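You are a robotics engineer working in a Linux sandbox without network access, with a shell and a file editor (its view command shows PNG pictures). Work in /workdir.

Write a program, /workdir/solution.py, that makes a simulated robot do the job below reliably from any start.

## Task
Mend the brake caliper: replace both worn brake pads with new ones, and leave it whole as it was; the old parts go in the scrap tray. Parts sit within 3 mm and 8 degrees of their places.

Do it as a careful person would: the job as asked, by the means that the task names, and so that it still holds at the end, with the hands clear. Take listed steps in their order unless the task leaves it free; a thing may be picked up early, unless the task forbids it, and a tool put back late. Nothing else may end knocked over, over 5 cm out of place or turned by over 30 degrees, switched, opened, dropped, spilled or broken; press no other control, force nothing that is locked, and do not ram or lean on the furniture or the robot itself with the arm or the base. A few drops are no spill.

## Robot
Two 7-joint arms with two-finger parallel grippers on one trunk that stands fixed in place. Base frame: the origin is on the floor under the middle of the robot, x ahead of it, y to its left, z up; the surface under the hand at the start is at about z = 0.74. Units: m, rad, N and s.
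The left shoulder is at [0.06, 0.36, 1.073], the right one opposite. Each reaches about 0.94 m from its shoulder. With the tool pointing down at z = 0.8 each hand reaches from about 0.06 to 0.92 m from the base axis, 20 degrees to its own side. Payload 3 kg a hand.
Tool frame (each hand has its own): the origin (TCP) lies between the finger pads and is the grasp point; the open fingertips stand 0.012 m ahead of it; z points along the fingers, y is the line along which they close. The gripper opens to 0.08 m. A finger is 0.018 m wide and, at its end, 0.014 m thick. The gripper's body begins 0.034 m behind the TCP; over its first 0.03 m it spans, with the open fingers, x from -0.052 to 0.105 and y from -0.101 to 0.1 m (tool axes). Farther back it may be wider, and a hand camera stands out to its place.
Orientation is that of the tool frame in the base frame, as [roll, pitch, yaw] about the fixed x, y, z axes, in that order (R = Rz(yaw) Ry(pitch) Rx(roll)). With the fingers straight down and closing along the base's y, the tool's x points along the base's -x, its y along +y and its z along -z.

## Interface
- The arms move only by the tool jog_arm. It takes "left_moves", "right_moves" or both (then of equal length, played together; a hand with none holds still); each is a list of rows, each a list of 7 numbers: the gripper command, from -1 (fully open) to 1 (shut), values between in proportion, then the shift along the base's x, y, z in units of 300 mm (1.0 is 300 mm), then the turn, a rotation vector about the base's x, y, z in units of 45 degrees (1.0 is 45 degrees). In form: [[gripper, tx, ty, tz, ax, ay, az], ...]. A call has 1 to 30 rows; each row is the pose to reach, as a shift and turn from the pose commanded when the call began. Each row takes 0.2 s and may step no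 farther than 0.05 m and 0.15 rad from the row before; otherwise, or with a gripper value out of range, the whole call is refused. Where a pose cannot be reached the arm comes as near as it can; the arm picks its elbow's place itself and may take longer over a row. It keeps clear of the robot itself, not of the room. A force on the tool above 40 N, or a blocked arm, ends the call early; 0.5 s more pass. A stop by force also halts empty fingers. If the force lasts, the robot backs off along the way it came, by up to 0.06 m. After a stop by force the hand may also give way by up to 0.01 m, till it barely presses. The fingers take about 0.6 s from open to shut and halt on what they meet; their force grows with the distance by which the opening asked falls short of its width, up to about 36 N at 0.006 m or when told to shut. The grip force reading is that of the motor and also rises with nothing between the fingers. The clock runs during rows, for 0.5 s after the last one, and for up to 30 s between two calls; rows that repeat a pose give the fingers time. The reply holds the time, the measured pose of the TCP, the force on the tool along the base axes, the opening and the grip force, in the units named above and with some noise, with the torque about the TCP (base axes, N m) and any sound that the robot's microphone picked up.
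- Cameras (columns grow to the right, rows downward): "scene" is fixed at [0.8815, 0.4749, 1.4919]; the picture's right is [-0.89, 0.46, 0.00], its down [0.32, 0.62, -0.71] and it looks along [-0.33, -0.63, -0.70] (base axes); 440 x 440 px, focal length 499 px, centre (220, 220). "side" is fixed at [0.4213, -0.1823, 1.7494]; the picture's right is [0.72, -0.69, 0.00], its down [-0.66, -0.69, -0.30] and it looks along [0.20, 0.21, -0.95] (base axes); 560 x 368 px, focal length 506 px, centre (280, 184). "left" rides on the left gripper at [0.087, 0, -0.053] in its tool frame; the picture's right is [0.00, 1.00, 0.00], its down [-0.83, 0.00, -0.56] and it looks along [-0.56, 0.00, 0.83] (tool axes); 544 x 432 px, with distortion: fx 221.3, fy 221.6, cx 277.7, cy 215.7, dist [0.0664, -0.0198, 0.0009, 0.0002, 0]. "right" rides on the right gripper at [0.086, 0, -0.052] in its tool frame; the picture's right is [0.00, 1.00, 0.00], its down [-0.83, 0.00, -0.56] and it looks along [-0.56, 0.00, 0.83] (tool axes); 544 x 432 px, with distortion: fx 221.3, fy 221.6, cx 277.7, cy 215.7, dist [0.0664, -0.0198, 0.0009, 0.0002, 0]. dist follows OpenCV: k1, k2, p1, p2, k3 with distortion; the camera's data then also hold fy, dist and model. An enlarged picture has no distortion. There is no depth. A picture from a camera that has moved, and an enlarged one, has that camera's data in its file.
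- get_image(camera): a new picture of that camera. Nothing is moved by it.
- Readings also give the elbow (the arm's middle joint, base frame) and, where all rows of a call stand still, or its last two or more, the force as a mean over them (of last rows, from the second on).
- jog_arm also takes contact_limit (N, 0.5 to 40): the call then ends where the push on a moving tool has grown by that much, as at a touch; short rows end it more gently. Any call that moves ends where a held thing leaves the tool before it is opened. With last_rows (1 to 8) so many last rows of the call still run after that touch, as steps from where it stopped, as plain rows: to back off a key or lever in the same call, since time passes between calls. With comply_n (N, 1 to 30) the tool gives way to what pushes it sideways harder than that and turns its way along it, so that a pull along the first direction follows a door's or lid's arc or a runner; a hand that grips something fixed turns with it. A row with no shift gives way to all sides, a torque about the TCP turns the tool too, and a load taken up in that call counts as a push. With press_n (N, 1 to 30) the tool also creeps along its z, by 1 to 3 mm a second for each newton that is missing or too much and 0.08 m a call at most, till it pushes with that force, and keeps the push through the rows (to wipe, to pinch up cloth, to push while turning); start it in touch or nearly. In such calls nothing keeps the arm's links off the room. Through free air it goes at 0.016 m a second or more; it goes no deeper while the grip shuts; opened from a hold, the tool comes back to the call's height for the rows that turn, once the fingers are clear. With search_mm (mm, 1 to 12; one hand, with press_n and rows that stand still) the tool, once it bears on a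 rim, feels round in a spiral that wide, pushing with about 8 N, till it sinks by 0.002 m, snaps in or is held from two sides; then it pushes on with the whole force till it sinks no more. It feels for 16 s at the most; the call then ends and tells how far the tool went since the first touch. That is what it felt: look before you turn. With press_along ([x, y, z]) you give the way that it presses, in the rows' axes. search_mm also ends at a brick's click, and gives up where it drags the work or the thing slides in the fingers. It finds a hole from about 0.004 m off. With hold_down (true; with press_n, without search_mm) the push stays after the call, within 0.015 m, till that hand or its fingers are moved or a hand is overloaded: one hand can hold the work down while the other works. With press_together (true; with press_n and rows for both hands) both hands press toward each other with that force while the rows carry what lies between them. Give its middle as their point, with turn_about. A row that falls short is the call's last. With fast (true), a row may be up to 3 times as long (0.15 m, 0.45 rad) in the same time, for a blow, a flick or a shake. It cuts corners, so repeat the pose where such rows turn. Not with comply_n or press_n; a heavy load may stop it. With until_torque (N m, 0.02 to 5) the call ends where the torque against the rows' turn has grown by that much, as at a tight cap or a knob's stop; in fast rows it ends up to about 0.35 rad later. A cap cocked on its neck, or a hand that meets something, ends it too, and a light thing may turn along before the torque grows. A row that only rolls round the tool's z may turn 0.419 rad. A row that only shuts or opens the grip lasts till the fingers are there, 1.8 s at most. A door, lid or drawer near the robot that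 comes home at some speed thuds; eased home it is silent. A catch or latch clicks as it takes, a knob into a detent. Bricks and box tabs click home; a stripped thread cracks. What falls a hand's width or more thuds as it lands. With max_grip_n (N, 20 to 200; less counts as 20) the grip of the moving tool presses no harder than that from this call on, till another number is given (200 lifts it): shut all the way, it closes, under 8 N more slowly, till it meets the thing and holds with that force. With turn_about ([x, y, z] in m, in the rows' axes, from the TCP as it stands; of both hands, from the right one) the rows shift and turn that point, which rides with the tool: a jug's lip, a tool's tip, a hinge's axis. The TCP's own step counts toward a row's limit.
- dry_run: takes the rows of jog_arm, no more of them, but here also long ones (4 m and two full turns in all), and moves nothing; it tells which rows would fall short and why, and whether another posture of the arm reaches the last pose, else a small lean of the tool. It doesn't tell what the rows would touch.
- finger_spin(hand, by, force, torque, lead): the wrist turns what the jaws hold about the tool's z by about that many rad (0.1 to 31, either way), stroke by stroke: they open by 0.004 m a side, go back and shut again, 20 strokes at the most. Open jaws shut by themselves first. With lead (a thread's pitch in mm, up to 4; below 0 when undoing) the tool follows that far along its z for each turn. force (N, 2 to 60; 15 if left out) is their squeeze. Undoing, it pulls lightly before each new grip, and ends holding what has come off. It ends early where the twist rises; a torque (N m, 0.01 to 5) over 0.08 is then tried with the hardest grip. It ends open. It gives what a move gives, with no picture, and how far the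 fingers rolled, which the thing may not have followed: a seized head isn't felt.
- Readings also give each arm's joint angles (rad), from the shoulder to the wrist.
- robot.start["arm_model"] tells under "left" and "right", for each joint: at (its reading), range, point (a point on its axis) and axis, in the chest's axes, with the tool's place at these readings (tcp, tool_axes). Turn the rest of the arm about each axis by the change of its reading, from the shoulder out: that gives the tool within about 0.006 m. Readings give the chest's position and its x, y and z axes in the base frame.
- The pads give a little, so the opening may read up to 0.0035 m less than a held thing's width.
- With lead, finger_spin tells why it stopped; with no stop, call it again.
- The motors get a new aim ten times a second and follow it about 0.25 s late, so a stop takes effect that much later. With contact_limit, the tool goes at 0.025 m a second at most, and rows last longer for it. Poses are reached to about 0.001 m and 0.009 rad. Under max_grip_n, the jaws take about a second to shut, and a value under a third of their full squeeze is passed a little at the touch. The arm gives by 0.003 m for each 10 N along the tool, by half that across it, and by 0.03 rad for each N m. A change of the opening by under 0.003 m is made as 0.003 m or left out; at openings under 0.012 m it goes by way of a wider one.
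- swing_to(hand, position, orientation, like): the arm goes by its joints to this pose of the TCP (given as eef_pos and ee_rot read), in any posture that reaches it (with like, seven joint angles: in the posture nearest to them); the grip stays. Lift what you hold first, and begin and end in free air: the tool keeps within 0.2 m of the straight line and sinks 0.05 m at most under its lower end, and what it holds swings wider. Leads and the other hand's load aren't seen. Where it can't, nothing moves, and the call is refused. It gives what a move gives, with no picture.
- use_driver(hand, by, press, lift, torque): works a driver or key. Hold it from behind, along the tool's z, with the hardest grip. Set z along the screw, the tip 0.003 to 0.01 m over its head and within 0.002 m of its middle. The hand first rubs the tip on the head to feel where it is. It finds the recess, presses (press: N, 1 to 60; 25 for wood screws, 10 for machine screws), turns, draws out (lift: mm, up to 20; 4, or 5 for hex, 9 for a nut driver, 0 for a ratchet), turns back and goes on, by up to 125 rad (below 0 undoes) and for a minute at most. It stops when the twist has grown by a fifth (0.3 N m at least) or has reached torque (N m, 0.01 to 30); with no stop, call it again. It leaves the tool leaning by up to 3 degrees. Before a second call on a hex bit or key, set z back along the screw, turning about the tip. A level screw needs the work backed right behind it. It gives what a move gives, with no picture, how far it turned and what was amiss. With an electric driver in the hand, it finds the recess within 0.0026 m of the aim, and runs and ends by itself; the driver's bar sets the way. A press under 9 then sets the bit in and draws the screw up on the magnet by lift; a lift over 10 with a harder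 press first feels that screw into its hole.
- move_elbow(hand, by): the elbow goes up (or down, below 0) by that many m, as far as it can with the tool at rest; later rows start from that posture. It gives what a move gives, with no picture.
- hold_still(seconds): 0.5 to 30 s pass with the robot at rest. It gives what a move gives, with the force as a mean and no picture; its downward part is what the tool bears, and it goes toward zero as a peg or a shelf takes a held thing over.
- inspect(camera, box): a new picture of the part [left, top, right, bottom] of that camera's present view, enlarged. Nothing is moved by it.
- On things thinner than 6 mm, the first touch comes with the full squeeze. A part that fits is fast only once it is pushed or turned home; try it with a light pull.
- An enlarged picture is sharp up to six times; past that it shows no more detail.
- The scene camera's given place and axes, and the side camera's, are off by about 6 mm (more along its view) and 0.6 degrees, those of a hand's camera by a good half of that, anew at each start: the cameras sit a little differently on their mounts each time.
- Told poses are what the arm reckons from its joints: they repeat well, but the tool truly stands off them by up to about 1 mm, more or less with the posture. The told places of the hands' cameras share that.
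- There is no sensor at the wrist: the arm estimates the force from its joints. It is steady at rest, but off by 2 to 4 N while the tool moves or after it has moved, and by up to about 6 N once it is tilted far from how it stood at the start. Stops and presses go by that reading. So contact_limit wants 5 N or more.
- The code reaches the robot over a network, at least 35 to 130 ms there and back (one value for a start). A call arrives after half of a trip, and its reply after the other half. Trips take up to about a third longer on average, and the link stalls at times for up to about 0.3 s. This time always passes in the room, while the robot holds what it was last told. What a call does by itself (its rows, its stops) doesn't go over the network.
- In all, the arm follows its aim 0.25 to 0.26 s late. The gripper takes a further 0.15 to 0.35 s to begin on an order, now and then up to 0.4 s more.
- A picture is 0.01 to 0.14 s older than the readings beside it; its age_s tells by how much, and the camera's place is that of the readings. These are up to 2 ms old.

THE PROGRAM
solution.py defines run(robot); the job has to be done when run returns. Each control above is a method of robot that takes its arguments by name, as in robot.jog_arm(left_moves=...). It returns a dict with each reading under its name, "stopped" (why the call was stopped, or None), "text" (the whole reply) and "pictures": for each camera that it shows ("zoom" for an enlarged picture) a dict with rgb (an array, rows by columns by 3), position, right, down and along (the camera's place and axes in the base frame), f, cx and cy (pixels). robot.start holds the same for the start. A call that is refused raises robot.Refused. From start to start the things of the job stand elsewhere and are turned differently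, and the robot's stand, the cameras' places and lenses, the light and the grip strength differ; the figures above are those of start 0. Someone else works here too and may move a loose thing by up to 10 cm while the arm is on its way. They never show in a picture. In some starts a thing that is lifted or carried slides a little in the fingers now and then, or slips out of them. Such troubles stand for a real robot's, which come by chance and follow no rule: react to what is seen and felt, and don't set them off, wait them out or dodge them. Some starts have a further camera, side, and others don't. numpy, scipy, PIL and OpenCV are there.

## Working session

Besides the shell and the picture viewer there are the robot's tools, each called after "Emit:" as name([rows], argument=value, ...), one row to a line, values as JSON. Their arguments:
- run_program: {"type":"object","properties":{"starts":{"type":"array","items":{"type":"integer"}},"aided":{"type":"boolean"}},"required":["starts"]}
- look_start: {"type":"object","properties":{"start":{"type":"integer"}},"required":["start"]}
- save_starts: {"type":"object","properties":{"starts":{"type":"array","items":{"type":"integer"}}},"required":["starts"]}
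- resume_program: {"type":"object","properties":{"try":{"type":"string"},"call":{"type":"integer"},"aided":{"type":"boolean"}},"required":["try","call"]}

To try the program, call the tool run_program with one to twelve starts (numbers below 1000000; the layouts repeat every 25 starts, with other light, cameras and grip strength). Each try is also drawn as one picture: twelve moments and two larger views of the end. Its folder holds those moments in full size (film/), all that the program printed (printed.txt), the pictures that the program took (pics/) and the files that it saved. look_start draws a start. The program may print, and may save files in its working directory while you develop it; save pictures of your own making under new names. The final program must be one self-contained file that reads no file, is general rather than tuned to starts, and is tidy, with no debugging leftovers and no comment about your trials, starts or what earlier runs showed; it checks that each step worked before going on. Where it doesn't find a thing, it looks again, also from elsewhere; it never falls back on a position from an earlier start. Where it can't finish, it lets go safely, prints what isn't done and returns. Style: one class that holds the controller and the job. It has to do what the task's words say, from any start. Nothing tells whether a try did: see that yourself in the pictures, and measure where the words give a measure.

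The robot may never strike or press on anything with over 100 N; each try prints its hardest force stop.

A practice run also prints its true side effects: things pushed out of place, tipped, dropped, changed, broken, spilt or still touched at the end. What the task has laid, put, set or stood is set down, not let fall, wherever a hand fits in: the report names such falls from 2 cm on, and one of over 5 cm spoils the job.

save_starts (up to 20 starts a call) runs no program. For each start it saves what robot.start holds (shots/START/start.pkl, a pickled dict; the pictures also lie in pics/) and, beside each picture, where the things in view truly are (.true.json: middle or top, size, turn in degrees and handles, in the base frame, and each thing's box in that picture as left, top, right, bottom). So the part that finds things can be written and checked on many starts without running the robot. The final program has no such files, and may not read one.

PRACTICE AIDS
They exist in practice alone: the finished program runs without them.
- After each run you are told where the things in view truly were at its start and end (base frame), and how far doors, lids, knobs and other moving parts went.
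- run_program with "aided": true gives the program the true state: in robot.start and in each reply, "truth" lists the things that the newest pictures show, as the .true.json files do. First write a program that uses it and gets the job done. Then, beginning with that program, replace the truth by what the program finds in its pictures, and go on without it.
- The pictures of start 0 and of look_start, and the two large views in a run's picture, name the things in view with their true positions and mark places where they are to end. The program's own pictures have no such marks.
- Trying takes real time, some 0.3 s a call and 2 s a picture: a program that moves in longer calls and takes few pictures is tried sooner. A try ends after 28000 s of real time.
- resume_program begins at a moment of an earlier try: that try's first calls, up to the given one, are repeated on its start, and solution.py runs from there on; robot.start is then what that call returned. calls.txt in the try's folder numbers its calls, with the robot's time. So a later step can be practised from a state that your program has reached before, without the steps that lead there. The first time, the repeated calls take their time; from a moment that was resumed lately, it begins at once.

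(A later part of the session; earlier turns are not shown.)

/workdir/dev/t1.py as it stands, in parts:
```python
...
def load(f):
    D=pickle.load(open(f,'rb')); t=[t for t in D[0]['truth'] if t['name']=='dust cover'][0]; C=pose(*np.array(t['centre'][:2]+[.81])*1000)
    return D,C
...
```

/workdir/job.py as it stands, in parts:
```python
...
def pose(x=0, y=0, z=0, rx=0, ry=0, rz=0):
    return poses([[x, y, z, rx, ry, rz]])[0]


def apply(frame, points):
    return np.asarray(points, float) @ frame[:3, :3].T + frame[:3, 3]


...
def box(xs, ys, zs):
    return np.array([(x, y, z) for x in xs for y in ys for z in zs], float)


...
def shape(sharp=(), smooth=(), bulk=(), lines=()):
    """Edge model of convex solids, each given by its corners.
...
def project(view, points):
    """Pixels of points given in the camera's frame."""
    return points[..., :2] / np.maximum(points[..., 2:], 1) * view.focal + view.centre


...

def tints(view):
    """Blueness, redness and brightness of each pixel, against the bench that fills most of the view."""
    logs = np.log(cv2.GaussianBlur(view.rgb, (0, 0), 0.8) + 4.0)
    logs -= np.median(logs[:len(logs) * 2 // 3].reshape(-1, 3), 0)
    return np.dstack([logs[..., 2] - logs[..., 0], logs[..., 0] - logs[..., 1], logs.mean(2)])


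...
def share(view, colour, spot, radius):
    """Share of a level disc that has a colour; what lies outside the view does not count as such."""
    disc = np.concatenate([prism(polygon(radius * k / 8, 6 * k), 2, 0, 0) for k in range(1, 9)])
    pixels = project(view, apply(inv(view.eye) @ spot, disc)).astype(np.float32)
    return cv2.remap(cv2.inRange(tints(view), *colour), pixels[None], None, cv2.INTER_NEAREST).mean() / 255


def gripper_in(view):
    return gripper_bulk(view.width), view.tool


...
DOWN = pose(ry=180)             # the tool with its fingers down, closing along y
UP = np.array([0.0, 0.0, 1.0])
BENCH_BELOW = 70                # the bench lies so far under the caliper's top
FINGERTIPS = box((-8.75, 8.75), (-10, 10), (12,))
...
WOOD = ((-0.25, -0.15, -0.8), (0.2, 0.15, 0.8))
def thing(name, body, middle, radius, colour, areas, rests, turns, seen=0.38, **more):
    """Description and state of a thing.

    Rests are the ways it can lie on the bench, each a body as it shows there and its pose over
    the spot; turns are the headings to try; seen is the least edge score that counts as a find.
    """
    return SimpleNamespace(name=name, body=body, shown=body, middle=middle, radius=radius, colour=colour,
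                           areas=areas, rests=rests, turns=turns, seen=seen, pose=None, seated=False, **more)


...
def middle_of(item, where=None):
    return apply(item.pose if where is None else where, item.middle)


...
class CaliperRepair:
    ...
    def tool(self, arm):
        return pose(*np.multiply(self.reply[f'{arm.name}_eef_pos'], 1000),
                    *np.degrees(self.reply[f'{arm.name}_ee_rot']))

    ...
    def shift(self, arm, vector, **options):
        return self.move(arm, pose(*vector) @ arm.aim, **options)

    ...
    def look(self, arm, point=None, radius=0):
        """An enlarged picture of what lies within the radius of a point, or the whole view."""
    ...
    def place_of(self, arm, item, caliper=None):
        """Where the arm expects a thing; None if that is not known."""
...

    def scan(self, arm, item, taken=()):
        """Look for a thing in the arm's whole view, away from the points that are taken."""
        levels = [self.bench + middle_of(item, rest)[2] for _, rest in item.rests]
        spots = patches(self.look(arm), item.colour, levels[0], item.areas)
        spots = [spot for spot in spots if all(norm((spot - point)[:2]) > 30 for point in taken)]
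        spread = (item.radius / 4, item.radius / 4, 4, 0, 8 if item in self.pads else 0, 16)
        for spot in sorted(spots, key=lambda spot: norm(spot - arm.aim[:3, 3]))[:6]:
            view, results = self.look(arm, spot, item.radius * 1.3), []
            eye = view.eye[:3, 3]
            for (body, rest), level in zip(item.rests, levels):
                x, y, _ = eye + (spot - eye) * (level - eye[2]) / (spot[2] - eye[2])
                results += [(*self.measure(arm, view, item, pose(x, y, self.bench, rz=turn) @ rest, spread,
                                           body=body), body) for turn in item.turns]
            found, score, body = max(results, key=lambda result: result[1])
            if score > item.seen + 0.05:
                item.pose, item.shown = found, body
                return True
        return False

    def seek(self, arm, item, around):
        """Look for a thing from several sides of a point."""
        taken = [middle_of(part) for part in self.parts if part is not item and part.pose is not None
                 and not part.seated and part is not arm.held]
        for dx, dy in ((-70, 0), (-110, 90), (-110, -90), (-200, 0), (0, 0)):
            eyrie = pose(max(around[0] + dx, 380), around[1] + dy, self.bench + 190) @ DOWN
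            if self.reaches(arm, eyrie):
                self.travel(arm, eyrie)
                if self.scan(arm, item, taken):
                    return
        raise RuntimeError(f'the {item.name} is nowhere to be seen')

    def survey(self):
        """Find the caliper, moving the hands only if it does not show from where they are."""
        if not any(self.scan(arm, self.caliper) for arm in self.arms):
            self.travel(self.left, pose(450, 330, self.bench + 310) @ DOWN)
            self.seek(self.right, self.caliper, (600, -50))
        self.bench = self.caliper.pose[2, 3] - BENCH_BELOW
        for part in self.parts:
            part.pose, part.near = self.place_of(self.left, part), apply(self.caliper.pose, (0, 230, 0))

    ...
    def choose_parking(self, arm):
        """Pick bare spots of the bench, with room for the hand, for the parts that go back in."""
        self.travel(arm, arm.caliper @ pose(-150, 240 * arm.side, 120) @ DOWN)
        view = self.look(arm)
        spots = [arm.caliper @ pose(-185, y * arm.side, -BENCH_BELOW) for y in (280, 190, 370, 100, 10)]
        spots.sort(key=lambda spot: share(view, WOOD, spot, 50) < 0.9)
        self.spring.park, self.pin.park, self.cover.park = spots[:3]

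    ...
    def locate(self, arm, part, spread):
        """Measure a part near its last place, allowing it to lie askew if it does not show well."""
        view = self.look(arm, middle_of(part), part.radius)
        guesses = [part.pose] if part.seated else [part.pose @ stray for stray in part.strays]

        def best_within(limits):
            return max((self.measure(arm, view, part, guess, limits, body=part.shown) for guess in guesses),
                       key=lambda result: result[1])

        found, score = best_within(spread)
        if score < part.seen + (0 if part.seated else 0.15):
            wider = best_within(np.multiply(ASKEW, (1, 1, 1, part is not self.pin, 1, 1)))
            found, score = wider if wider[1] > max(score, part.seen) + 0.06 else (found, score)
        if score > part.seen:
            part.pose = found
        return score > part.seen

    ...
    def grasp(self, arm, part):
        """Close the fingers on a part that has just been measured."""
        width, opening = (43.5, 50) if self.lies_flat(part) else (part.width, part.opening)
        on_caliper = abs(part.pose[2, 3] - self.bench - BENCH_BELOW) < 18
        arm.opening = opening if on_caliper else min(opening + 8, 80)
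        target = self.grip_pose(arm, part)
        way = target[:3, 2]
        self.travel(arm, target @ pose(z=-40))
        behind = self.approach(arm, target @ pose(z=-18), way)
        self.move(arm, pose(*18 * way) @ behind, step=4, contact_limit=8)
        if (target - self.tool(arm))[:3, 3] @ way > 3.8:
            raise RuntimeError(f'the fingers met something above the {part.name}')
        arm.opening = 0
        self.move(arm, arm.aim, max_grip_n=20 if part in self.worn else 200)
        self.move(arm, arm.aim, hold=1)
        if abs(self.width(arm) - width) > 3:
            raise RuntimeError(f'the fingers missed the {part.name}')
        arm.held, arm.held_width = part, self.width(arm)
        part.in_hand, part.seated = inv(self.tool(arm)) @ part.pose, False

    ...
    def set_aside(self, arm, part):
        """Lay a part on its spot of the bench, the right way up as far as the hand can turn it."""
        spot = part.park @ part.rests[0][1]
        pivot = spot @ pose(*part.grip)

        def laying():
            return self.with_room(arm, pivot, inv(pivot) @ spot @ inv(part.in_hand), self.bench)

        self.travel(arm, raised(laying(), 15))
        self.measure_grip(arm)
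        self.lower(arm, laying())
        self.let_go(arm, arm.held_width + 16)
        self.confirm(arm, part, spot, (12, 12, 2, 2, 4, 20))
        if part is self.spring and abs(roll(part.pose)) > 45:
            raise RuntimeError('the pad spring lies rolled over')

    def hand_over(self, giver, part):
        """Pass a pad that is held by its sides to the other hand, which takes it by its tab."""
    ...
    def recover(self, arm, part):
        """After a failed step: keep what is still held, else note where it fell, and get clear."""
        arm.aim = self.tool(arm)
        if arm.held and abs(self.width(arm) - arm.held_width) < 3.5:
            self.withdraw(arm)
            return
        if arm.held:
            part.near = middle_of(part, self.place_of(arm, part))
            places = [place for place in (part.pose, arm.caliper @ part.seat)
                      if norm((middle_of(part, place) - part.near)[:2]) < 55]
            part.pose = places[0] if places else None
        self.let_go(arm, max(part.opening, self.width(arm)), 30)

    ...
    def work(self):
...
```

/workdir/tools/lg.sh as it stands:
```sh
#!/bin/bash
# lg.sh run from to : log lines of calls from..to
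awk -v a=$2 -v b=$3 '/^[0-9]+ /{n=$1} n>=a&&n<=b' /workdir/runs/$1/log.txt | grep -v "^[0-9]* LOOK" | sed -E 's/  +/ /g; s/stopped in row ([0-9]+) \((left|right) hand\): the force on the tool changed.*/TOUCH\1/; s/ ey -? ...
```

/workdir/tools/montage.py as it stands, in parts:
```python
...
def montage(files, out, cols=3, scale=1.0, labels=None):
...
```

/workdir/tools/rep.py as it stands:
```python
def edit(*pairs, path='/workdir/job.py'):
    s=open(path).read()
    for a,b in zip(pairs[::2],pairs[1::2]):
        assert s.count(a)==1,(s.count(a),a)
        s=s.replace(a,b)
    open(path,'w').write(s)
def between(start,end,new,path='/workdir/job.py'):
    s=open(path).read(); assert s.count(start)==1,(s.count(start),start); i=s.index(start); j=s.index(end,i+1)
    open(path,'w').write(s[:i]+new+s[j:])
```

```bash
cd /workdir && awk '/^(25[0-9]|26[0-9]) /' runs/024_start1/log.txt | cut -c1-140 | head -30; ls runs/024_start1/pics | head -80 | tr '\n' ' '; cat tools/sv.py; cat tools/montage.py
```

```text
250 repair/attempt/find/examine/travel r t 307.7 [ 569.9 -290.3  804.9   -0.     0.4   -0. ] F [1.3 1.2 1.2] w 65.8 g 0 ey -0.34 
251 LOOK attempt/find/examine/locate/look
253 repair/attempt/find/seek/travel/shift r t 319.2 [ 569.9 -290.1  930.8    0.1    0.4   -0. ] F [0.2 2.2 1. ] w 65.8 g 0 ey -0.35 
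254 repair/attempt/find/seek/travel r t 320.2 [ 499.  -290.1  930.5   -0.1   -0.1   -0.1] F [ 1.1  1.2 -0.6] w 65.8 g 0 ey -0.35 
255 LOOK attempt/find/seek/scan/look
256 LOOK attempt/find/seek/scan/look
257 LOOK attempt/find/seek/scan/look
258 LOOK attempt/find/seek/scan/look
259 LOOK attempt/find/seek/scan/look
260 LOOK attempt/find/seek/scan/look
261 LOOK attempt/find/seek/scan/look
263 repair/attempt/find/seek/travel r t 347.3 [ 459.2 -199.7  930.9   -0.3    0.    -0.1] F [-0.1  1.8 -0.8] w 65.8 g 0 ey -0.33 
264 LOOK attempt/find/seek/scan/look
265 LOOK attempt/find/seek/scan/look
266 LOOK attempt/find/seek/scan/look
267 LOOK attempt/find/seek/scan/look
268 LOOK attempt/find/seek/scan/look
269 LOOK attempt/find/seek/scan/look
000_left.json 000_left.png 000_right.json 000_right.png 000_scene.json 000_scene.png 000_side.json 000_side.png 001_zoom.json 001_zoom.png 002_zoom.json 002_zoom.png 008_zoom.json 008_zoom.png 010_zoom.json 010_zoom.png 013_zoom.json 013_zoom.png 015_zoom.json 015_zoom.png 017_zoom.json 017_zoom.png 019_zoom.json 019_zoom.png 023_zoom.json 023_zoom.png 028_zoom.json 028_zoom.png 043_zoom.json 043_zoom.png 050_zoom.json 050_zoom.png 055_zoom.json 055_zoom.png 071_zoom.json 071_zoom.png 078_zoom.json 078_zoom.png 083_zoom.json 083_zoom.png 098_zoom.json 098_zoom.png 105_zoom.json 105_zoom.png 110_zoom.json 110_zoom.png 125_zoom.json 125_zoom.png 126_zoom.json 126_zoom.png 130_zoom.json 130_zoom.png 131_zoom.json 131_zoom.png 145_zoom.json 145_zoom.png 149_zoom.json 149_zoom.png 153_zoom.json 153_zoom.png 168_zoom.json 168_zoom.png 169_zoom.json 169_zoom.png 183_zoom.json 183_zoom.png 187_zoom.json 187_zoom.png 194_zoom.json 194_zoom.png 196_zoom.json 196_zoom.png 198_zoom.json 198_zoom.png 200_zoom.json 200_zoom.png 202_zoom.json 202_zoom.png 205_zoom.json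 205_zoom.png """sv.py COLS SCALE run:v1,v2 ... -> /tmp/a.png with the best fit of each body overlaid"""
import sys; sys.path[:0]=['/workdir/tools']
import pickle, glob, numpy as np, cv2
from montage import montage
cols,scale=int(sys.argv[1]),float(sys.argv[2]); ims=[]; lab=[]
for a in sys.argv[3:]:
    r,ids=a.split(':'); D=pickle.load(open(f'/workdir/runs/{r}/fits.pkl','rb'))
    for i in ids.split(','):
        raw=i.endswith('r'); i=int(i.rstrip('r'))%len(D['views']); v=D['views'][i]; im=((v['rgb']/255.)**.75*255).astype(np.uint8).copy(); best={}
        for f in D['fits']:
            if f['k']==i and f['score']>best.get(f['name'],{'score':-9})['score']: best[f['name']]=f
        for f,c in zip(best.values(),[(0,255,0),(255,0,255),(0,255,255),(255,255,0)]):
            if not raw:
                for x,y in f['px']: cv2.circle(im,(int(x*16),int(y*16)),14,c,-1,cv2.LINE_AA,4)
        ims.append(im); lab.append(f"{r} v{i} c{v['call']} "+' '.join(f"{f['by']} {n} {f['score']:.2f}" for n,f in best.items()))
montage(ims,'/tmp/a.png',cols,scale,lab)
import sys, numpy as np
from PIL import Image, ImageDraw
def montage(files, out, cols=3, scale=1.0, labels=None):
    ims=[Image.open(f).convert('RGB') if isinstance(f,str) else Image.fromarray(f) for f in files]
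    ims=[i.resize((int(i.width*scale),int(i.height*scale)),Image.LANCZOS) for i in ims]
    w=max(i.width for i in ims);h=max(i.height for i in ims)
    rows=(len(ims)+cols-1)//cols
    M=Image.new('RGB',(w*cols,h*rows))
    for k,i in enumerate(ims):
        d=ImageDraw.Draw(i); d.text((3,3),(labels[k] if labels else (files[k][-32:] if isinstance(files[k],str) else str(k))),fill=(255,255,0))
        M.paste(i,((k%cols)*w,(k//cols)*h))
    M.save(out)
if __name__=='__main__':
    montage(sys.argv[4:],sys.argv[1],int(sys.argv[2]),float(sys.argv[3]))
```

```bash
cd /workdir && ls runs/024_start1/pics | grep png | sed -n '50,100p' | tr '\n' ' '; python - <<'E'
import json,glob
for f in sorted(glob.glob('runs/024_start1/pics/*_zoom.json')):
    j=json.load(open(f)); 
    n=int(f.split('/')[-1][:3])
    if n>295: print(n, round(j['f']), [round(x,3) for x in j['position']], end=' | ')
E
```

```text
278_zoom.png 285_zoom.png 290_zoom.png 291_zoom.png 292_zoom.png 293_zoom.png 294_zoom.png 295_zoom.png 297_zoom.png 300_zoom.png 301_zoom.png 302_zoom.png 303_zoom.png 305_zoom.png 306_zoom.png 307_zoom.png 311_zoom.png 312_zoom.png 313_zoom.png 314_zoom.png 315_zoom.png 316_zoom.png 317_zoom.png 321_zoom.png 322_zoom.png 323_zoom.png 324_zoom.png 325_zoom.png 326_zoom.png 328_zoom.png 331_zoom.png 332_zoom.png 336_zoom.png 349_zoom.png 364_zoom.png 368_zoom.png 381_zoom.png 400_zoom.png 404_zoom.png 418_zoom.png 427_zoom.png 297 1282 [0.411, -0.29, 0.985] | 300 237 [0.371, -0.2, 0.985] | 301 747 [0.371, -0.2, 0.985] | 302 680 [0.371, -0.2, 0.985] | 303 1276 [0.371, -0.2, 0.985] | 305 1342 [0.371, -0.2, 0.985] | 306 1193 [0.371, -0.2, 0.985] | 307 1354 [0.371, -0.2, 0.985] | 311 237 [0.371, -0.381, 0.985] | 312 608 [0.371, -0.381, 0.985] | 313 1163 [0.371, -0.38, 0.985] | 314 1332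 [0.371, -0.38, 0.985] | 315 1286 [0.371, -0.38, 0.985] | 316 1327 [0.371, -0.38, 0.985] | 317 1352 [0.371, -0.38, 0.985] | 321 237 [0.292, -0.29, 0.984] | 322 924 [0.292, -0.291, 0.984] | 323 907 [0.292, -0.29, 0.984] | 324 911 [0.292, -0.29, 0.984] | 325 960 [0.292, -0.29, 0.984] | 326 925 [0.292, -0.29, 0.984] | 328 1292 [0.292, -0.29, 0.984] | 331 237 [0.481, -0.29, 0.985] | 332 956 [0.481, -0.29, 0.985] | 336 623 [0.551, -0.273, 0.859] | 349 393 [0.666, -0.009, 0.912] | 364 620 [0.665, -0.01, 0.929] | 368 677 [0.48, -0.195, 0.863] | 381 459 [0.558, -0.009, 0.88] | 400 710 [0.616, -0.01, 0.927] | 404 421 [0.484, -0.38, 0.861] | 418 369 [0.667, -0.01, 0.916] | 427 420 [0.667, -0.009, 0.93] | 
```

```bash
cd /workdir && cat > /tmp/t.py <<'E'
import sys; sys.path[:0]=['/workdir','/workdir/tools']
import job, cv2, numpy as np
from PIL import Image
from types import SimpleNamespace
from montage import montage
ims=[]
for n in (290,300,331):
    rgb=np.array(Image.open(f'runs/024_start1/pics/{n}_zoom.png').convert('RGB'))
    v=SimpleNamespace(rgb=rgb); t=job.tints(v); m=cv2.inRange(t,*job.GREY)
    ims+= [rgb, np.dstack([m]*3)]
montage(ims,'/tmp/a.png',2,0.9)
E
python /tmp/t.py
```

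```text
(no output)
```

View /tmp/a.png

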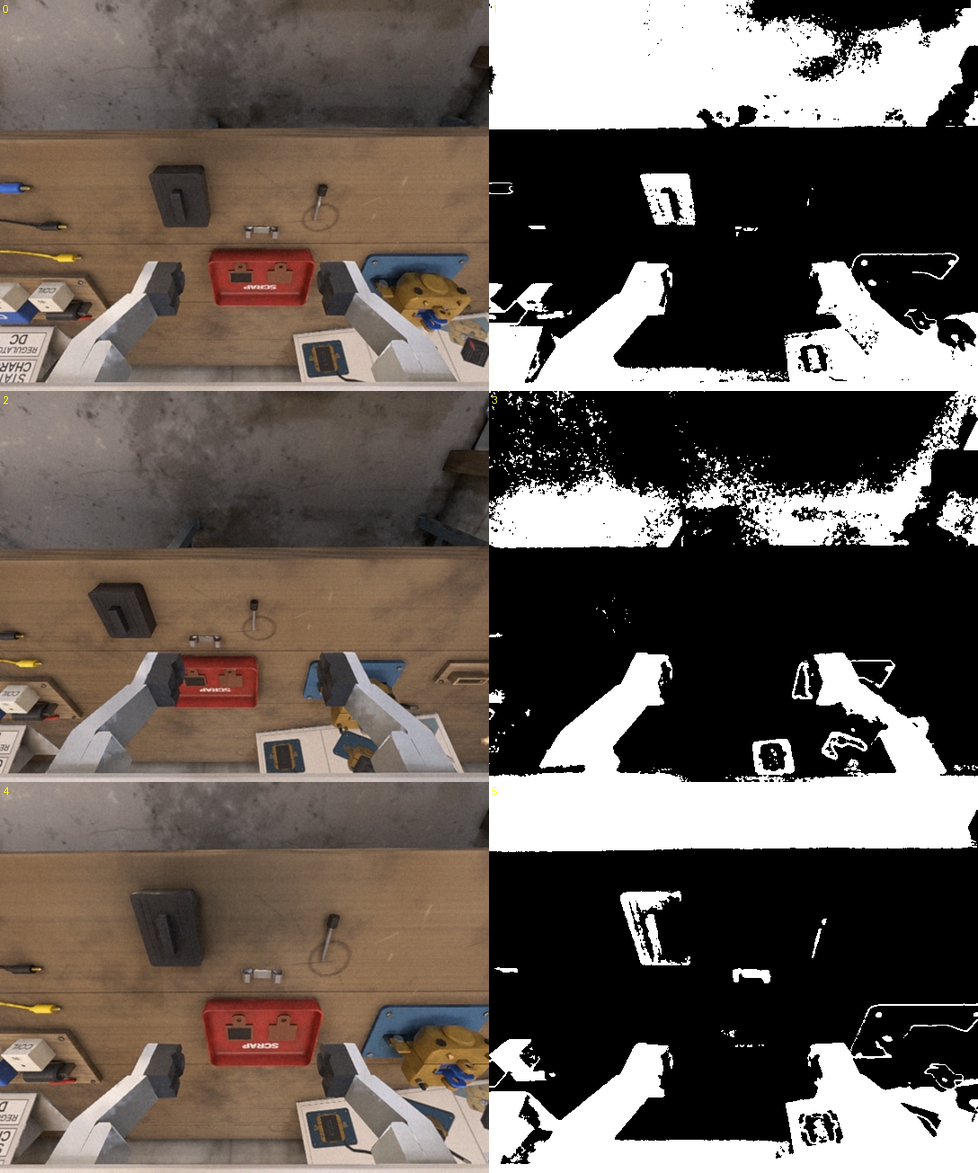

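```bash
cd /workdir && cat > /tmp/e.py <<'E'
import sys; sys.path[:0]=['/workdir/tools']
from rep import *
between("def tints(view):","def gripper_in(view):",'''def sampled(view, image, points):
    """Values of an image at those of the points that lie in the view."""
    pixels = np.rint(project(view, apply(inv(view.eye), points))).astype(int)
    columns, rows = pixels[((pixels >= 0) & (pixels < image.shape[1::-1])).all(1)].T
    return image[rows, columns]


def colour_mask(view, colour, bench):
    """Pixels whose blueness, redness and brightness, taken against the bench's, are within limits."""
    logs = np.log(cv2.GaussianBlur(view.rgb, (0, 0), 0.8) + 4.0)
    logs -= np.median(sampled(view, logs, box(range(480, 680, 10), range(-600, 600, 10), (bench,))), 0)
    return cv2.inRange(np.dstack([logs[..., 2] - logs[..., 0], logs[..., 0] - logs[..., 1], logs.mean(2)]), *colour)


def patches(view, mask, level, areas):
    """Middles of a mask's patches, taken as lying at a level, whose area is within limits."""
    mask, found = cv2.morphologyEx(mask, cv2.MORPH_OPEN, np.ones((2, 2), np.uint8)), []
    for outline in cv2.findContours(mask, cv2.RETR_EXTERNAL, cv2.CHAIN_APPROX_SIMPLE)[0]:
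        rays = np.insert((outline[:, 0] - view.centre) / view.focal, 2, 1, 1) @ view.eye[:3, :3].T
        if rays[:, 2].max() < -0.2:
            points = view.eye[:3, 3] + rays * (level - view.eye[2, 3]) / rays[:, 2:]
            middle, sides, _ = cv2.minAreaRect(points[:, :2].astype(np.float32))
            if areas[0] < np.prod(sides) < areas[1]:
                found.append(np.array([*middle, level]))
    return found


''')
edit('''        view = self.look(arm)
        spots = [arm.caliper''','''        view = self.look(arm)
        bare, square = colour_mask(view, WOOD, self.bench), box(range(-40, 41, 4), range(-40, 41, 4), (0,))
        spots = [arm.caliper''',
"share(view, WOOD, spot, 50) < 0.9)","np.count_nonzero(sampled(view, bare, apply(spot, square))) < 0.9 * len(square))",
'''    def scan(self, arm, item, taken=()):
        """Look for a thing in the arm's whole view, away from the points that are taken."""
        levels = [self.bench + middle_of(item, rest)[2] for _, rest in item.rests]
        spots = patches(self.look(arm), item.colour, levels[0], item.areas)
''','''    def scan(self, arm, item, around):
        """Look for a thing in the arm's whole view, first near a point, and not where other parts lie."""
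        rests = item.rests if item.dropped or item in self.pads else item.rests[:1]
        levels = [self.bench + middle_of(item, rest)[2] for _, rest in rests]
        taken = [middle_of(part) for part in self.parts
                 if part is not item and part is not arm.held and part.pose is not None and not part.seated]
        view = self.look(arm)
        spots = patches(view, colour_mask(view, item.colour, self.bench), levels[0], item.areas)
''',
"key=lambda spot: norm(spot - arm.aim[:3, 3]))[:6]:","key=lambda spot: norm(spot[:2] - around[:2]))[:5]:",
"in zip(item.rests, levels):","in zip(rests, levels):",
'''        taken = [middle_of(part) for part in self.parts if part is not item and part.pose is not None
                 and not part.seated and part is not arm.held]
        for dx, dy in ((-70, 0), (-110, 90), (-110, -90), (-200, 0), (0, 0)):
            eyrie = pose(max(around[0] + dx, 380), around[1] + dy, self.bench + 190) @ DOWN
''','''        for dx, dy in ((-40, 0), (-110, 90), (-110, -90), (-170, 0), (0, 60), (0, -60)):
            eyrie = pose(max(around[0] + dx, 420), around[1] + dy, self.bench + 190) @ DOWN
''',
"if self.scan(arm, item, taken):","if self.scan(arm, item, around):",
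"self.scan(arm, self.caliper) for arm","self.scan(arm, self.caliper, AHEAD) for arm",
"self.seek(self.right, self.caliper, (600, -50))","self.seek(self.right, self.caliper, AHEAD)",
"BENCH_BELOW = 70 ","AHEAD = (650, 0)                # where the search for the caliper begins\nBENCH_BELOW = 70 ",
"pose=None, seated=False, **more)","pose=None, seated=False, dropped=False,\n                           **more)",
'''        view = self.look(arm, middle_of(part), part.radius)
        guesses = [part.pose] if part.seated else [part.pose @ stray for stray in part.strays]
''','''        view = self.look(arm, middle_of(part), part.radius)
        guesses = [part.pose @ stray for stray in part.strays] if part.dropped else [part.pose]
''',
"part.in_hand, part.seated = inv(self.tool(arm)) @ part.pose, False","part.in_hand, part.seated = inv(self.tool(arm)) @ part.pose, False",
'''            part.near = middle_of(part, self.place_of(arm, part))
            places''','''            part.near, part.dropped = middle_of(part, self.place_of(arm, part)), True
            places''',
)
E
python /tmp/e.py && python -c "import job" && cat dev/slip1.py
```

```text
"""dev: emulate slip-outs and log where things land"""
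import numpy as np, time
from numpy.linalg import inv, norm
def tweak(job, spy):
    J=job; rng=np.random.default_rng(time.time_ns()%2**32)
    class T(J.CaliperRepair):
        drop=None
        def withdraw(s, arm):
            if s.drop is None: return super().withdraw(arm)
            h,s.drop=s.drop,None; part=arm.held
            if part is s.pin and part.pose[2,3]>790:
                super().withdraw(arm)
                arm.opening=22; s.shift(arm,(-12,0,0),step=6,hold=3)
            else:
                s.shift(arm,J.UP*h,step=7); arm.opening=min(80,part.width+10); s.shift(arm,J.UP*8,step=4,hold=3)
            arm.held=None
            s.shift(arm,J.UP*30); s.look(arm)
            name={'dust cover':'dust cover','pad pin':'pad pin','pad spring':'pad spring'}.get(part.name) or ('new brake pad' if 'new' in part.name else 'worn brake pad')
            c=[t for t in spy.truth if t['name']==name and 'centre' in t]
            m=J.middle_of(part)
            t=min(c,key=lambda t:norm(np.array(t['centre'])*1000-m)) if c else None
            s.last=t
            if t: print(part.name,'h',int(h),'d',(np.array(t['centre'])*1000-m).round(),'yaw',t['yaw'],'tilt',t['tilt'])
            else: print(part.name,'unseen')
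    s=T(spy); s.survey(); arm=s.use(s.left)
    def trial(part,n):
        for i in range(n):
            s.drop=rng.uniform(18,34); body=part.body; seated=part.seated
            try: s.pick(arm,part)
            except RuntimeError as e: print(part.name,e); s.drop=None; s.recover(arm,part); return False
            part.body=body
            if not s.last or (s.last['tilt']>12 and part is not s.pin) or norm(np.array(s.last['centre'])*1000-J.middle_of(part))>8: return False
        return True
    for part in s.new: trial(part,3)
    s.carry(arm,s.cover,s.set_aside)
    trial(s.pin,1)
    s.pin.seated=False
    trial(s.spring,4)
    s.stand_by(arm)
```

```bash
cd /workdir && cat > /tmp/e.py <<'E'
import sys; sys.path[:0]=['/workdir/tools']
from rep import *
edit('''            raise RuntimeError('the pad spring lies rolled over')
''','''            raise RuntimeError('the pad spring lies rolled over')
        part.dropped = False
''')
E
python /tmp/e.py; cat > dev/perturb.py <<'E'
"""dev: emulate moved things and slip-outs, then let the job recover by itself"""
import numpy as np, time
from numpy.linalg import inv, norm
def make(moves=True, slips=2, only=None):
  def tweak(J, spy):
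    rng=np.random.default_rng(time.time_ns()%2**32)
    chosen=set(only) if only is not None else set(rng.choice(10,slips,replace=False))
    class T(J.CaliperRepair):
        k=-1; drop=None
        def choose_parking(s, arm):
            super().choose_parking(arm); s.nominal={}
            if not moves: return
            parts=(s.cover,s.pin,s.spring); rad={'dust cover':55,'pad pin':40,'pad spring':35}
            for _ in range(1000):
                new=[]
                for p in parts:
                    a=rng.uniform(0,2*np.pi); r=rng.uniform(50,100); new.append(J.pose(r*np.cos(a),r*np.sin(a))@p.park@J.pose(rz=rng.uniform(-40,40)))
                L=[(inv(arm.caliper)@n)[:3,3] for n in new]
                ok=all(-235<l[0]<-85-rad[p.name] for l,p in zip(L,parts))
                ok&=all(norm(L[i]-L[j])>rad[parts[i].name]+rad[parts[j].name]+5 for i in range(3) for j in range(i))
                if ok: break
            for p,n in zip(parts,new): s.nominal[p.name]=p.park; p.park=n
        def carry(s, arm, part, deliver):
            s.k+=1
            if s.k in chosen: s.drop=rng.uniform(18,32)
            if s.k>=7 and part.name in s.nominal:
                spy.say('MOVED',part.name,(inv(s.nominal[part.name])@part.park)[:2,3]); part.park=s.nominal[part.name]; part.pose=part.park@part.rests[0][1]
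            if s.k==4 and moves:
                a=rng.uniform(0,2*np.pi); s.tray.pose=J.pose(80*np.cos(a)*.5-30,80*np.sin(a))@s.tray.pose@J.pose(rz=rng.uniform(-25,25))
            super().carry(arm,part,deliver)
        def withdraw(s, arm):
            if s.drop is None: return super().withdraw(arm)
            h,s.drop=s.drop,None; part=arm.held
            print('SLIP',part.name,s.k,int(h)); spy.say('SLIP',part.name)
            if part is s.pin and s.k==1:
                super().withdraw(arm); s.shift(arm,J.UP*h,step=7)
            else: s.shift(arm,J.UP*h,step=7)
            arm.opening=min(80,arm.held_width+8); held,arm.held=arm.held,None
            s.shift(arm,J.UP*6,step=4,hold=3); arm.opening=0; s.shift(arm,J.UP*6,step=4,hold=3); arm.held=held
            raise RuntimeError('left the tool (emulated)')
    T(spy).work()
  return tweak
E
cat > solution.py <<'E'
import sys; sys.path[:0]=['/workdir/dev']
import importlib, wrap, perturb; importlib.reload(wrap); importlib.reload(perturb)
def run(robot): wrap.run(robot, perturb.make(True, 0, only=[0,2,3,4,5,6,7,8,9]))
E
```

```text
(no output)
```

Emit:
run_program(starts=[0,2,3,8,10,11], aided=true)

```text
start 0: the program ran to its end; ended at 618 s after 516 calls; force stops 0; side effects: none; picture: runs/025_start0/film.png
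truly, at the start (base frame, m): new brake pad middle [0.629, 0.209, 0.776], turned -90.0 degrees; new brake pad middle [0.629, 0.141, 0.776], turned -90.0 degrees; dust cover middle [0.655, -0.06, 0.828], turned -90.0 degrees; scrap tray top [0.645, -0.325, 0.744], turned -90.0 degrees; scrap tray middle [0.645, -0.325, 0.754], turned -90.0 degrees
truly, at the end (base frame, m): new brake pad middle [0.649, -0.06, 0.8], turned -90.0 degrees; new brake pad middle [0.661, -0.06, 0.8], turned 90.0 degrees; dust cover middle [0.655, -0.06, 0.828], turned -90.0 degrees; worn brake pad middle [0.639, -0.359, 0.746], turned -90.0 degrees; worn brake pad middle [0.639, -0.29, 0.746], turned 90.0 degrees; scrap tray top [0.645, -0.325, 0.744], turned -90.0 degrees; black plug middle [0.527, -0.635, 0.746], turned -180.0 degrees; blue plug middle [0.459, -0.65, 0.746], turned -180.0 degrees; scrap tray middle [0.645, -0.325, 0.754], turned -90.0 degrees; yellow plug middle [0.597, -0.645, 0.746], turned -180.0 degrees
SLIP dust cover 0 31
[35] dust cover: left the tool (emulated)
SLIP pad spring 2 22
[98] pad spring: left the tool (emulated)
SLIP near worn pad 3 23
[137] near worn pad: left the tool (emulated)
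SLIP far worn pad 4 31
[191] far worn pad: left the tool (emulated)
SLIP far new pad 5 29
[271] far new pad: left the tool (emulated)
SLIP near new pad 6 23
[321] near new pad: left the tool (emulated)
SLIP pad spring 7 28
[375] pad spring: left the tool (emulated)
SLIP pad pin 8 19
[429] pad pin: left the tool (emulated)
SLIP dust cover 9 25
[488] dust cover: left the tool (emulated)

start 2: the program ran to its end; ended at 601 s after 523 calls; force stops 0; side effects: none; picture: runs/025_start2/film.png
truly, at the start (base frame, m): new brake pad middle [0.729, 0.259, 0.776], turned -90.0 degrees; new brake pad middle [0.729, 0.191, 0.776], turned -90.0 degrees; dust cover middle [0.755, -0.01, 0.828], turned -90.0 degrees; scrap tray top [0.745, -0.275, 0.744], turned -90.0 degrees; scrap tray middle [0.745, -0.275, 0.754], turned -90.0 degrees
truly, at the end (base frame, m): new brake pad middle [0.748, -0.01, 0.8], turned -90.0 degrees; new brake pad middle [0.762, -0.01, 0.8], turned 90.0 degrees; dust cover middle [0.755, -0.01, 0.828], turned -90.0 degrees; worn brake pad middle [0.741, -0.31, 0.746], turned -90.0 degrees; worn brake pad middle [0.738, -0.24, 0.746], turned 91.0 degrees; scrap tray top [0.745, -0.275, 0.744], turned -90.0 degrees; blue plug middle [0.559, -0.6, 0.746], turned -180.0 degrees; black plug middle [0.627, -0.585, 0.746], turned -180.0 degrees; scrap tray middle [0.745, -0.275, 0.754], turned -90.0 degrees; yellow plug middle [0.697, -0.595, 0.746], turned -180.0 degrees
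SLIP dust cover 0 23
[35] dust cover: left the tool (emulated)
SLIP pad spring 2 24
[98] pad spring: left the tool (emulated)
SLIP near worn pad 3 30
[137] near worn pad: left the tool (emulated)
SLIP far worn pad 4 23
[191] far worn pad: left the tool (emulated)
SLIP far new pad 5 27
[284] far new pad: left the tool (emulated)
SLIP near new pad 6 25
[334] near new pad: left the tool (emulated)
SLIP pad spring 7 22
[388] pad spring: left the tool (emulated)
SLIP pad pin 8 31
[443] pad pin: left the tool (emulated)
SLIP dust cover 9 20
[494] dust cover: left the tool (emulated)

start 3: the program ran to its end; ended at 606 s after 572 calls; force stops 0; side effects: none; picture: runs/025_start3/film.png
truly, at the start (base frame, m): new brake pad middle [0.579, 0.209, 0.776], turned -90.0 degrees; new brake pad middle [0.579, 0.141, 0.776], turned -90.0 degrees; dust cover middle [0.605, -0.06, 0.828], turned -90.0 degrees; scrap tray top [0.595, -0.325, 0.744], turned -90.0 degrees; scrap tray middle [0.595, -0.325, 0.754], turned -90.0 degrees; leaflet middle [0.909, -0.002, 0.873], turned -92.0 degrees
truly, at the end (base frame, m): new brake pad middle [0.598, -0.059, 0.8], turned -90.0 degrees; new brake pad middle [0.612, -0.06, 0.8], turned 90.0 degrees; pad spring middle [0.606, -0.06, 0.816], turned -90.0 degrees; pad pin middle [0.599, -0.06, 0.819], turned -90.0 degrees; dust cover middle [0.434, -0.522, 0.758], turned -102.0 degrees; worn brake pad middle [0.589, -0.361, 0.746], turned -90.0 degrees; worn brake pad middle [0.588, -0.289, 0.746], turned 90.0 degrees; scrap tray top [0.595, -0.325, 0.744], turned -90.0 degrees; scrap tray middle [0.595, -0.325, 0.754], turned -90.0 degrees; black plug middle [0.477, -0.635, 0.746], turned -180.0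 degrees; blue plug middle [0.409, -0.65, 0.746], turned -180.0 degrees; yellow plug middle [0.547, -0.645, 0.746], turned -180.0 degrees
SLIP dust cover 0 21
[36] dust cover: left the tool (emulated)
SLIP pad spring 2 27
[99] pad spring: left the tool (emulated)
SLIP near worn pad 3 25
[138] near worn pad: left the tool (emulated)
SLIP far worn pad 4 28
[192] far worn pad: left the tool (emulated)
SLIP far new pad 5 28
[282] far new pad: left the tool (emulated)
SLIP near new pad 6 19
[332] near new pad: left the tool (emulated)
SLIP pad spring 7 28
[385] pad spring: left the tool (emulated)
SLIP pad pin 8 28
[441] pad pin: left the tool (emulated)
[489] dust cover: there is no room for the hand
[500] dust cover: there is no room for the hand
[511] dust cover: there is no room for the hand
[522] dust cover: there is no room for the hand
[533] dust cover: there is no room for the hand
[544] dust cover: there is no room for the hand
[555] dust cover: there is no room for the hand
[566] dust cover: there is no room for the hand
[566] Stopped: gave up on the dust cover. Not done: refit the dust cover

start 8: the program ran to its end; ended at 635 s after 623 calls; force stops 0; side effects: none; picture: runs/025_start8/film.png
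truly, at the start (base frame, m): new brake pad middle [0.729, 0.309, 0.776], turned -90.0 degrees; new brake pad middle [0.729, 0.241, 0.776], turned -90.0 degrees; dust cover middle [0.755, 0.04, 0.828], turned -90.0 degrees; scrap tray top [0.745, -0.225, 0.744], turned -90.0 degrees; scrap tray middle [0.745, -0.225, 0.754], turned -90.0 degrees
truly, at the end (base frame, m): new brake pad middle [0.749, 0.04, 0.8], turned -90.0 degrees; new brake pad middle [0.761, 0.04, 0.8], turned 90.0 degrees; pad spring middle [0.756, 0.04, 0.816], turned -90.0 degrees; pad pin middle [0.749, 0.04, 0.819], turned -89.0 degrees; dust cover middle [0.531, 0.45, 0.758], turned -105.0 degrees; worn brake pad middle [0.738, -0.26, 0.746], turned -90.0 degrees; worn brake pad middle [0.737, -0.19, 0.746], turned 90.0 degrees; scrap tray top [0.745, -0.225, 0.744], turned -90.0 degrees; blue plug middle [0.559, -0.55, 0.746], turned -180.0 degrees; black plug middle [0.627, -0.535, 0.746], turned -180.0 degrees; scrap tray middle [0.745, -0.225, 0.754], turned -90.0 degrees; yellow plug middle [0.697, -0.545, 0.746], turned -180.0 degrees
SLIP dust cover 0 18
[35] dust cover: left the tool (emulated)
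[76] pad pin: stopped in row 5 (left hand): the held thing left the tool; the commanded pose is now the measured on
SLIP pad spring 2 26
[119] pad spring: left the tool (emulated)
SLIP near worn pad 3 20
[174] near worn pad: left the tool (emulated)
SLIP far worn pad 4 25
[229] far worn pad: left the tool (emulated)
[243] far worn pad: stopped in row 8 (right hand): the held thing left the tool; the commanded pose is now the measu
SLIP far new pad 5 24
[320] far new pad: left the tool (emulated)
SLIP near new pad 6 18
[369] near new pad: left the tool (emulated)
SLIP pad spring 7 18
[421] pad spring: left the tool (emulated)
SLIP pad pin 8 20
[476] pad pin: left the tool (emulated)
[540] dust cover: there is no room for the hand
[551] dust cover: there is no room for the hand
[562] dust cover: there is no room for the hand
[573] dust cover: there is no room for the hand
[584] dust cover: there is no room for the hand
[595] dust cover: there is no room for the hand
[606] dust cover: there is no room for the hand
[617] dust cover: there is no room for the hand
[617] Stopped: gave up on the dust cover. Not done: refit the dust cover

start 10: the program ran to its end; ended at 1629 s after 628 calls; force stops 0; side effects: none; picture: runs/025_start10/film.png
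truly, at the start (base frame, m): new brake pad middle [0.579, 0.309, 0.776], turned -90.0 degrees; new brake pad middle [0.579, 0.241, 0.776], turned -90.0 degrees; dust cover middle [0.605, 0.04, 0.828], turned -90.0 degrees; scrap tray top [0.595, -0.225, 0.744], turned -90.0 degrees; scrap tray middle [0.595, -0.225, 0.754], turned -90.0 degrees; leaflet middle [0.839, -0.014, 0.873], turned -95.0 degrees
truly, at the end (base frame, m): new brake pad middle [0.58, 0.322, 0.782], turned -82.0 degrees; new brake pad middle [0.611, 0.04, 0.8], turned 90.0 degrees; pad spring middle [0.483, 0.297, 0.746], turned -66.0 degrees; pad pin middle [0.396, 0.301, 0.745], turned -100.0 degrees; dust cover middle [0.422, 0.203, 0.758], turned -81.0 degrees; worn brake pad middle [0.589, -0.259, 0.746], turned -90.0 degrees; worn brake pad middle [0.588, -0.189, 0.746], turned 90.0 degrees; scrap tray top [0.595, -0.225, 0.744], turned -90.0 degrees; scrap tray middle [0.595, -0.225, 0.754], turned -90.0 degrees; black plug middle [0.477, -0.535, 0.746], turned -180.0 degrees; blue plug middle [0.409, -0.55, 0.746], turned -180.0 degrees; yellow plug middle [0.547, -0.545, 0.746], turned -180.0 degrees
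SLIP dust cover 0 29
[35] dust cover: left the tool (emulated)
SLIP pad spring 2 20
[98] pad spring: left the tool (emulated)
SLIP near worn pad 3 29
[152] near worn pad: left the tool (emulated)
SLIP far worn pad 4 18
[207] far worn pad: left the tool (emulated)
SLIP far new pad 5 18
[282] far new pad: left the tool (emulated)
SLIP near new pad 6 25
[331] near new pad: left the tool (emulated)
[360] near new pad: the near new pad could not be measured
[399] near new pad: the near new pad is nowhere to be seen
[441] near new pad: the near new pad is nowhere to be seen
[486] near new pad: the near new pad is nowhere to be seen
[530] near new pad: the near new pad is nowhere to be seen
[574] near new pad: the near new pad is nowhere to be seen
[621] near new pad: the near new pad is nowhere to be seen
[621] Stopped: gave up on the near new pad. Not done: fit the near new pad, refit the pad spring, refit the pad pin, refit the dust cover

start 11: the program ran to its end; ended at 618 s after 530 calls; force stops 0; side effects: none; picture: runs/025_start11/film.png
truly, at the start (base frame, m): new brake pad middle [0.579, 0.359, 0.776], turned -90.0 degrees; new brake pad middle [0.579, 0.291, 0.776], turned -90.0 degrees; dust cover middle [0.605, 0.09, 0.828], turned -90.0 degrees; scrap tray top [0.595, -0.175, 0.744], turned -90.0 degrees; scrap tray middle [0.595, -0.175, 0.754], turned -90.0 degrees; leaflet middle [0.852, 0.12, 0.873], turned -80.0 degrees
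truly, at the end (base frame, m): new brake pad middle [0.598, 0.09, 0.8], turned -90.0 degrees; new brake pad middle [0.611, 0.09, 0.8], turned 90.0 degrees; dust cover middle [0.605, 0.09, 0.828], turned -90.0 degrees; worn brake pad middle [0.588, -0.209, 0.746], turned -90.0 degrees; worn brake pad middle [0.59, -0.141, 0.746], turned 90.0 degrees; scrap tray top [0.595, -0.175, 0.744], turned -90.0 degrees; scrap tray middle [0.595, -0.175, 0.754], turned -90.0 degrees; black plug middle [0.477, -0.485, 0.746], turned -180.0 degrees; blue plug middle [0.409, -0.5, 0.746], turned -180.0 degrees; yellow plug middle [0.547, -0.495, 0.746], turned -180.0 degrees
SLIP dust cover 0 23
[35] dust cover: left the tool (emulated)
SLIP pad spring 2 26
[98] pad spring: left the tool (emulated)
SLIP near worn pad 3 24
[152] near worn pad: left the tool (emulated)
SLIP far worn pad 4 27
[207] far worn pad: left the tool (emulated)
SLIP far new pad 5 28
[280] far new pad: left the tool (emulated)
SLIP near new pad 6 27
[329] near new pad: left the tool (emulated)
SLIP pad spring 7 27
[380] pad spring: left the tool (emulated)
SLIP pad pin 8 22
[435] pad pin: left the tool (emulated)
SLIP dust cover 9 18
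[501] dust cover: left the tool (emulated)
```

```bash
cd /workdir && tools/lg.sh 025_start3 476 490 230; echo; tools/lg.sh 025_start8 528 540 230; echo;  tools/lg.sh 025_start8 72 92 190 | grep -v approach; echo; tools/lg.sh 025_start8 241 250 190 | grep -v approach
```

```text
 fit v59 scan COVER 0.49 [930.6 -82.9 739.9 0. -0. 16.7] d [ 1. 8.4 0.4 0. -0. 1.7]
481 dry_run right hand would fall short: row 1 (row 1: the arm is stretched; short by 0.12 m and 0.07 rad; no clear posture reaches the last pose from here)
482 dry_run right hand would fall short: row 1 (row 1: the arm is stretched; short by 0.096 m and 0.035 rad; no clear posture reaches the last pose from here)
483 dry_run right hand would fall short: row 1 (row 1: the arm is stretched; short by 0.144 m and 0.07 rad; no clear posture reaches the last pose from here)
484 dry_run right hand would fall short: row 1 (row 1: the arm is stretched; short by 0.071 m and 0.052 rad; no clear posture reaches the last pose from here)
485 dry_run right hand would fall short: row 1 (row 1: the arm is stretched; short by 0.168 m and 0.105 rad; no clear posture reaches the last pose from here)
486 dry_run right hand would fall short: row 1 (row 1: the arm is stretched; short by 0.05 m and 0.035 rad; no clear posture reaches the last pose from here)
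487 dry_run right hand would fall short: row 1 (row 1: the arm is stretched; short by 0.19 m and 0.157 rad; no clear posture reaches the last pose from here)
488 dry_run right hand would fall short: row 1 (row 1: the arm is stretched; short by 0.211 m and 0.209 rad; no clear posture reaches the last pose from here)
489 dry_run right hand would fall short: row 1 (row 1: the arm is stretched; short by 0.231 m and 0.262 rad; no clear posture reaches the last pose from here)
PRINT dust cover: there is no room for the hand
490 recover/let_go/open_to r t 574.1 [ 419.3 -429.6 930.2 0. -0.1 0.1] F [ 1.4 1.2 -0.4] w 79.9 g 0 

 fit v70 scan COVER 0.49 [1030.8 -227.6 737.8 0. 0. -35.7] d [-7.7 5.2 -2.2 0. 0. 9.3]
 fit v70 scan COVER 0.42 [1031.4 -215.2 736.8 0. -0. 52.7] d [14.5 16. -3.2 0. -0. 7.7]
532 dry_run left hand would fall short: row 1 (row 1: the arm is stretched; short by 0.348 m and 0.279 rad; no clear posture reaches the last pose from here)
533 dry_run left hand would fall short: row 1 (row 1: the arm is stretched; short by 0.33 m and 0.262 rad; no clear posture reaches the last pose from here)
534 dry_run left hand would fall short: row 1 (row 1: the arm is stretched; short by 0.366 m and 0.279 rad; no clear posture reaches the last pose from here)
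535 dry_run left hand would fall short: row 1 (row 1: the arm is stretched; short by 0.311 m and 0.262 rad; no clear posture reaches the last pose from here)
536 dry_run left hand would fall short: row 1 (row 1: the arm is stretched; short by 0.383 m and 0.314 rad; no clear posture reaches the last pose from here)
537 dry_run left hand would fall short: row 1 (row 1: the arm is stretched; short by 0.293 m and 0.262 rad; no clear posture reaches the last pose from here)
538 dry_run left hand would fall short: row 1 (row 1: the arm is stretched; short by 0.4 m and 0.367 rad; no clear posture reaches the last pose from here)
539 dry_run left hand would fall short: row 1 (row 1: the arm is stretched; short by 0.415 m and 0.419 rad; no clear posture reaches the last pose from here)
540 dry_run left hand would fall short: row 1 (row 1: the arm is stretched; short by 0.43 m and 0.489 rad; no clear posture reaches the last pose from here)
PRINT dust cover: there is no room for the hand

72 attempt/withdraw/shift l t 76.6 [656.6 40.3 826.7 -0.2 1. -0.1] F [ 0.6 1.8 -1.4] w 10.5 g 42 heard: pop
74 attempt/set_aside/travel/shift l t 77.6 [655.7 40.1 854.2 -0.2 1.1 -0. ] F [ 0. 0.7 -2.2] w 10.5 g 43 
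75 attempt/set_aside/travel l t 79.0 [614.9 177.3 854.9 -0.2 4.6 -8.9] F [-0.8 2.2 -1.5] w 10.5 g 42 
76 attempt/set_aside/travel l t 80.5 [615.3 177.2 768.3 -0.1 4.6 -8.9] F [-0.7 0.8 -0.3] w 0.0 g 32 stopped in row 5 (left hand): the held thing left the tool; the commanded pose is now the 
PRINT pad pin: stopped in row 5 (left hand): the held thing left the tool; the commanded pose is now the measured one
77 recover/let_go/open_to l t 82.2 [615.1 177.2 768.2 -0.1 4.6 -8.9] F [-0.8 1. -0.7] w 14.0 g 0 
78 recover/let_go l t 83.4 [617.3 177.1 798.4 -0.1 4.6 -8.9] F [ 2.1 0.3 -2.7] w 14.0 g 0 
80 attempt/find/seek/travel l t 85.4 [603. 172. 929.5 -0. 0.1 -0. ] F [ 1.1 1.6 -2.1] w 14.0 g 0 
 T pad pin (0.643, 0.159, 0.745) -94.0 86
 fit v8 scan PIN 0.64 [626.7 158.6 744.7 -0. 4. -0.2] d [ 4.8 -1.5 -0.6 -0. 0. -0.2]
 fit v8 scan PIN 0.38 [ 614.4 158.5 744.5 -0. 4. -179.2] d [ 7.5 1.8 -0.7 -0. -0. 0.8]
84 attempt/find/examine/travel l t 89.5 [620.7 158.5 854.3 0.1 4.1 -0.5] F [ 0.1 1.2 -0.6] w 14.0 g 0 
85 attempt/find/examine/travel l t 90.6 [620.1 158.4 801.5 0.1 4.1 -0.5] F [ 0.6 1. -1.1] w 14.0 g 0 
 fit v9 best_within PIN 0.67 [626.4 158.9 745.4 -0. 4.1 -0.1] d [-0.3 0.3 0.7 -0. 0.1 0.1]
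 fit v9 best_within PIN 0.38 [621.2 159. 749.1 -0. 13.2 -0.2] d [14. 0.4 0.2 -0. 9.2 0.1]
 fit v9 best_within PIN 0.08 [602. 165. 746.3 -0. -1. -7.4] d [15.1 4. 0.4 -0. -5. -7.2]
88 attempt/grasp/travel l t 93.1 [619.9 158.8 793.6 0.1 4.1 -0. ] F [ 0.7 0.7 -1.3] w 21.9 g 0 
92 attempt/grasp l t 96.9 [616.4 158.4 753. -0. 4.1 -0. ] F [ 0.6 -0.1 -0.6] w 21.9 g 0 

241 attempt/grasp r t 261.5 [764.3 40.2 825.5 0.1 -8.7 0.7] F [ 0.9 0.9 -1.5] w 19.7 g 18 
242 attempt/grasp r t 262.5 [764.3 40.2 825.6 0.1 -8.7 0.7] F [ 0.7 1. -1.4] w 19.7 g 17 
243 attempt/withdraw/shift r t 264.7 [764.2 39.8 873. 0.2 -8.8 0.7] F [ 1.6 1.6 -3.7] w 0.0 g 0 stopped in row 8 (right hand): the held thing left the tool; the commanded pose is now the mea
PRINT far worn pad: stopped in row 8 (right hand): the held thing left the tool; the commanded pose is now the measured one
244 recover/let_go/open_to r t 266.4 [764.1 39.8 872.8 0.2 -8.8 0.7] F [ 2.5 1.5 -3.1] w 30.0 g 0 
245 recover/let_go r t 267.6 [759.3 40.1 902.5 0.2 -8.8 0.7] F [ 3.2 -0.4 -2.2] w 30.0 g 0 
247 attempt/find/examine/travel r t 268.6 [757.6 39.4 873.6 0.2 -8.8 0.2] F [ 0.5 0.2 -0.6] w 30.0 g 0 
 fit v27 best_within WORN_PAD 0.47 [ 763.8 39.3 809.8 -0. 0.6 -179.3] d [ 1.2 0.5 -0.7 0.1 -0. 0.4]
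 fit v27 best_within WORN_PAD 0.48 [ 764. 39.3 809.5 -0. 0.4 -179.2] d [ 1.1 0.5 -0.9 0.1 -0.2 0.4]
250 attempt/grasp/travel r t 271.6 [757.8 39.4 865.2 -0. -8.4 0.7] F [-1.2 -0.6 -0.3] w 30.0 g 0 
```

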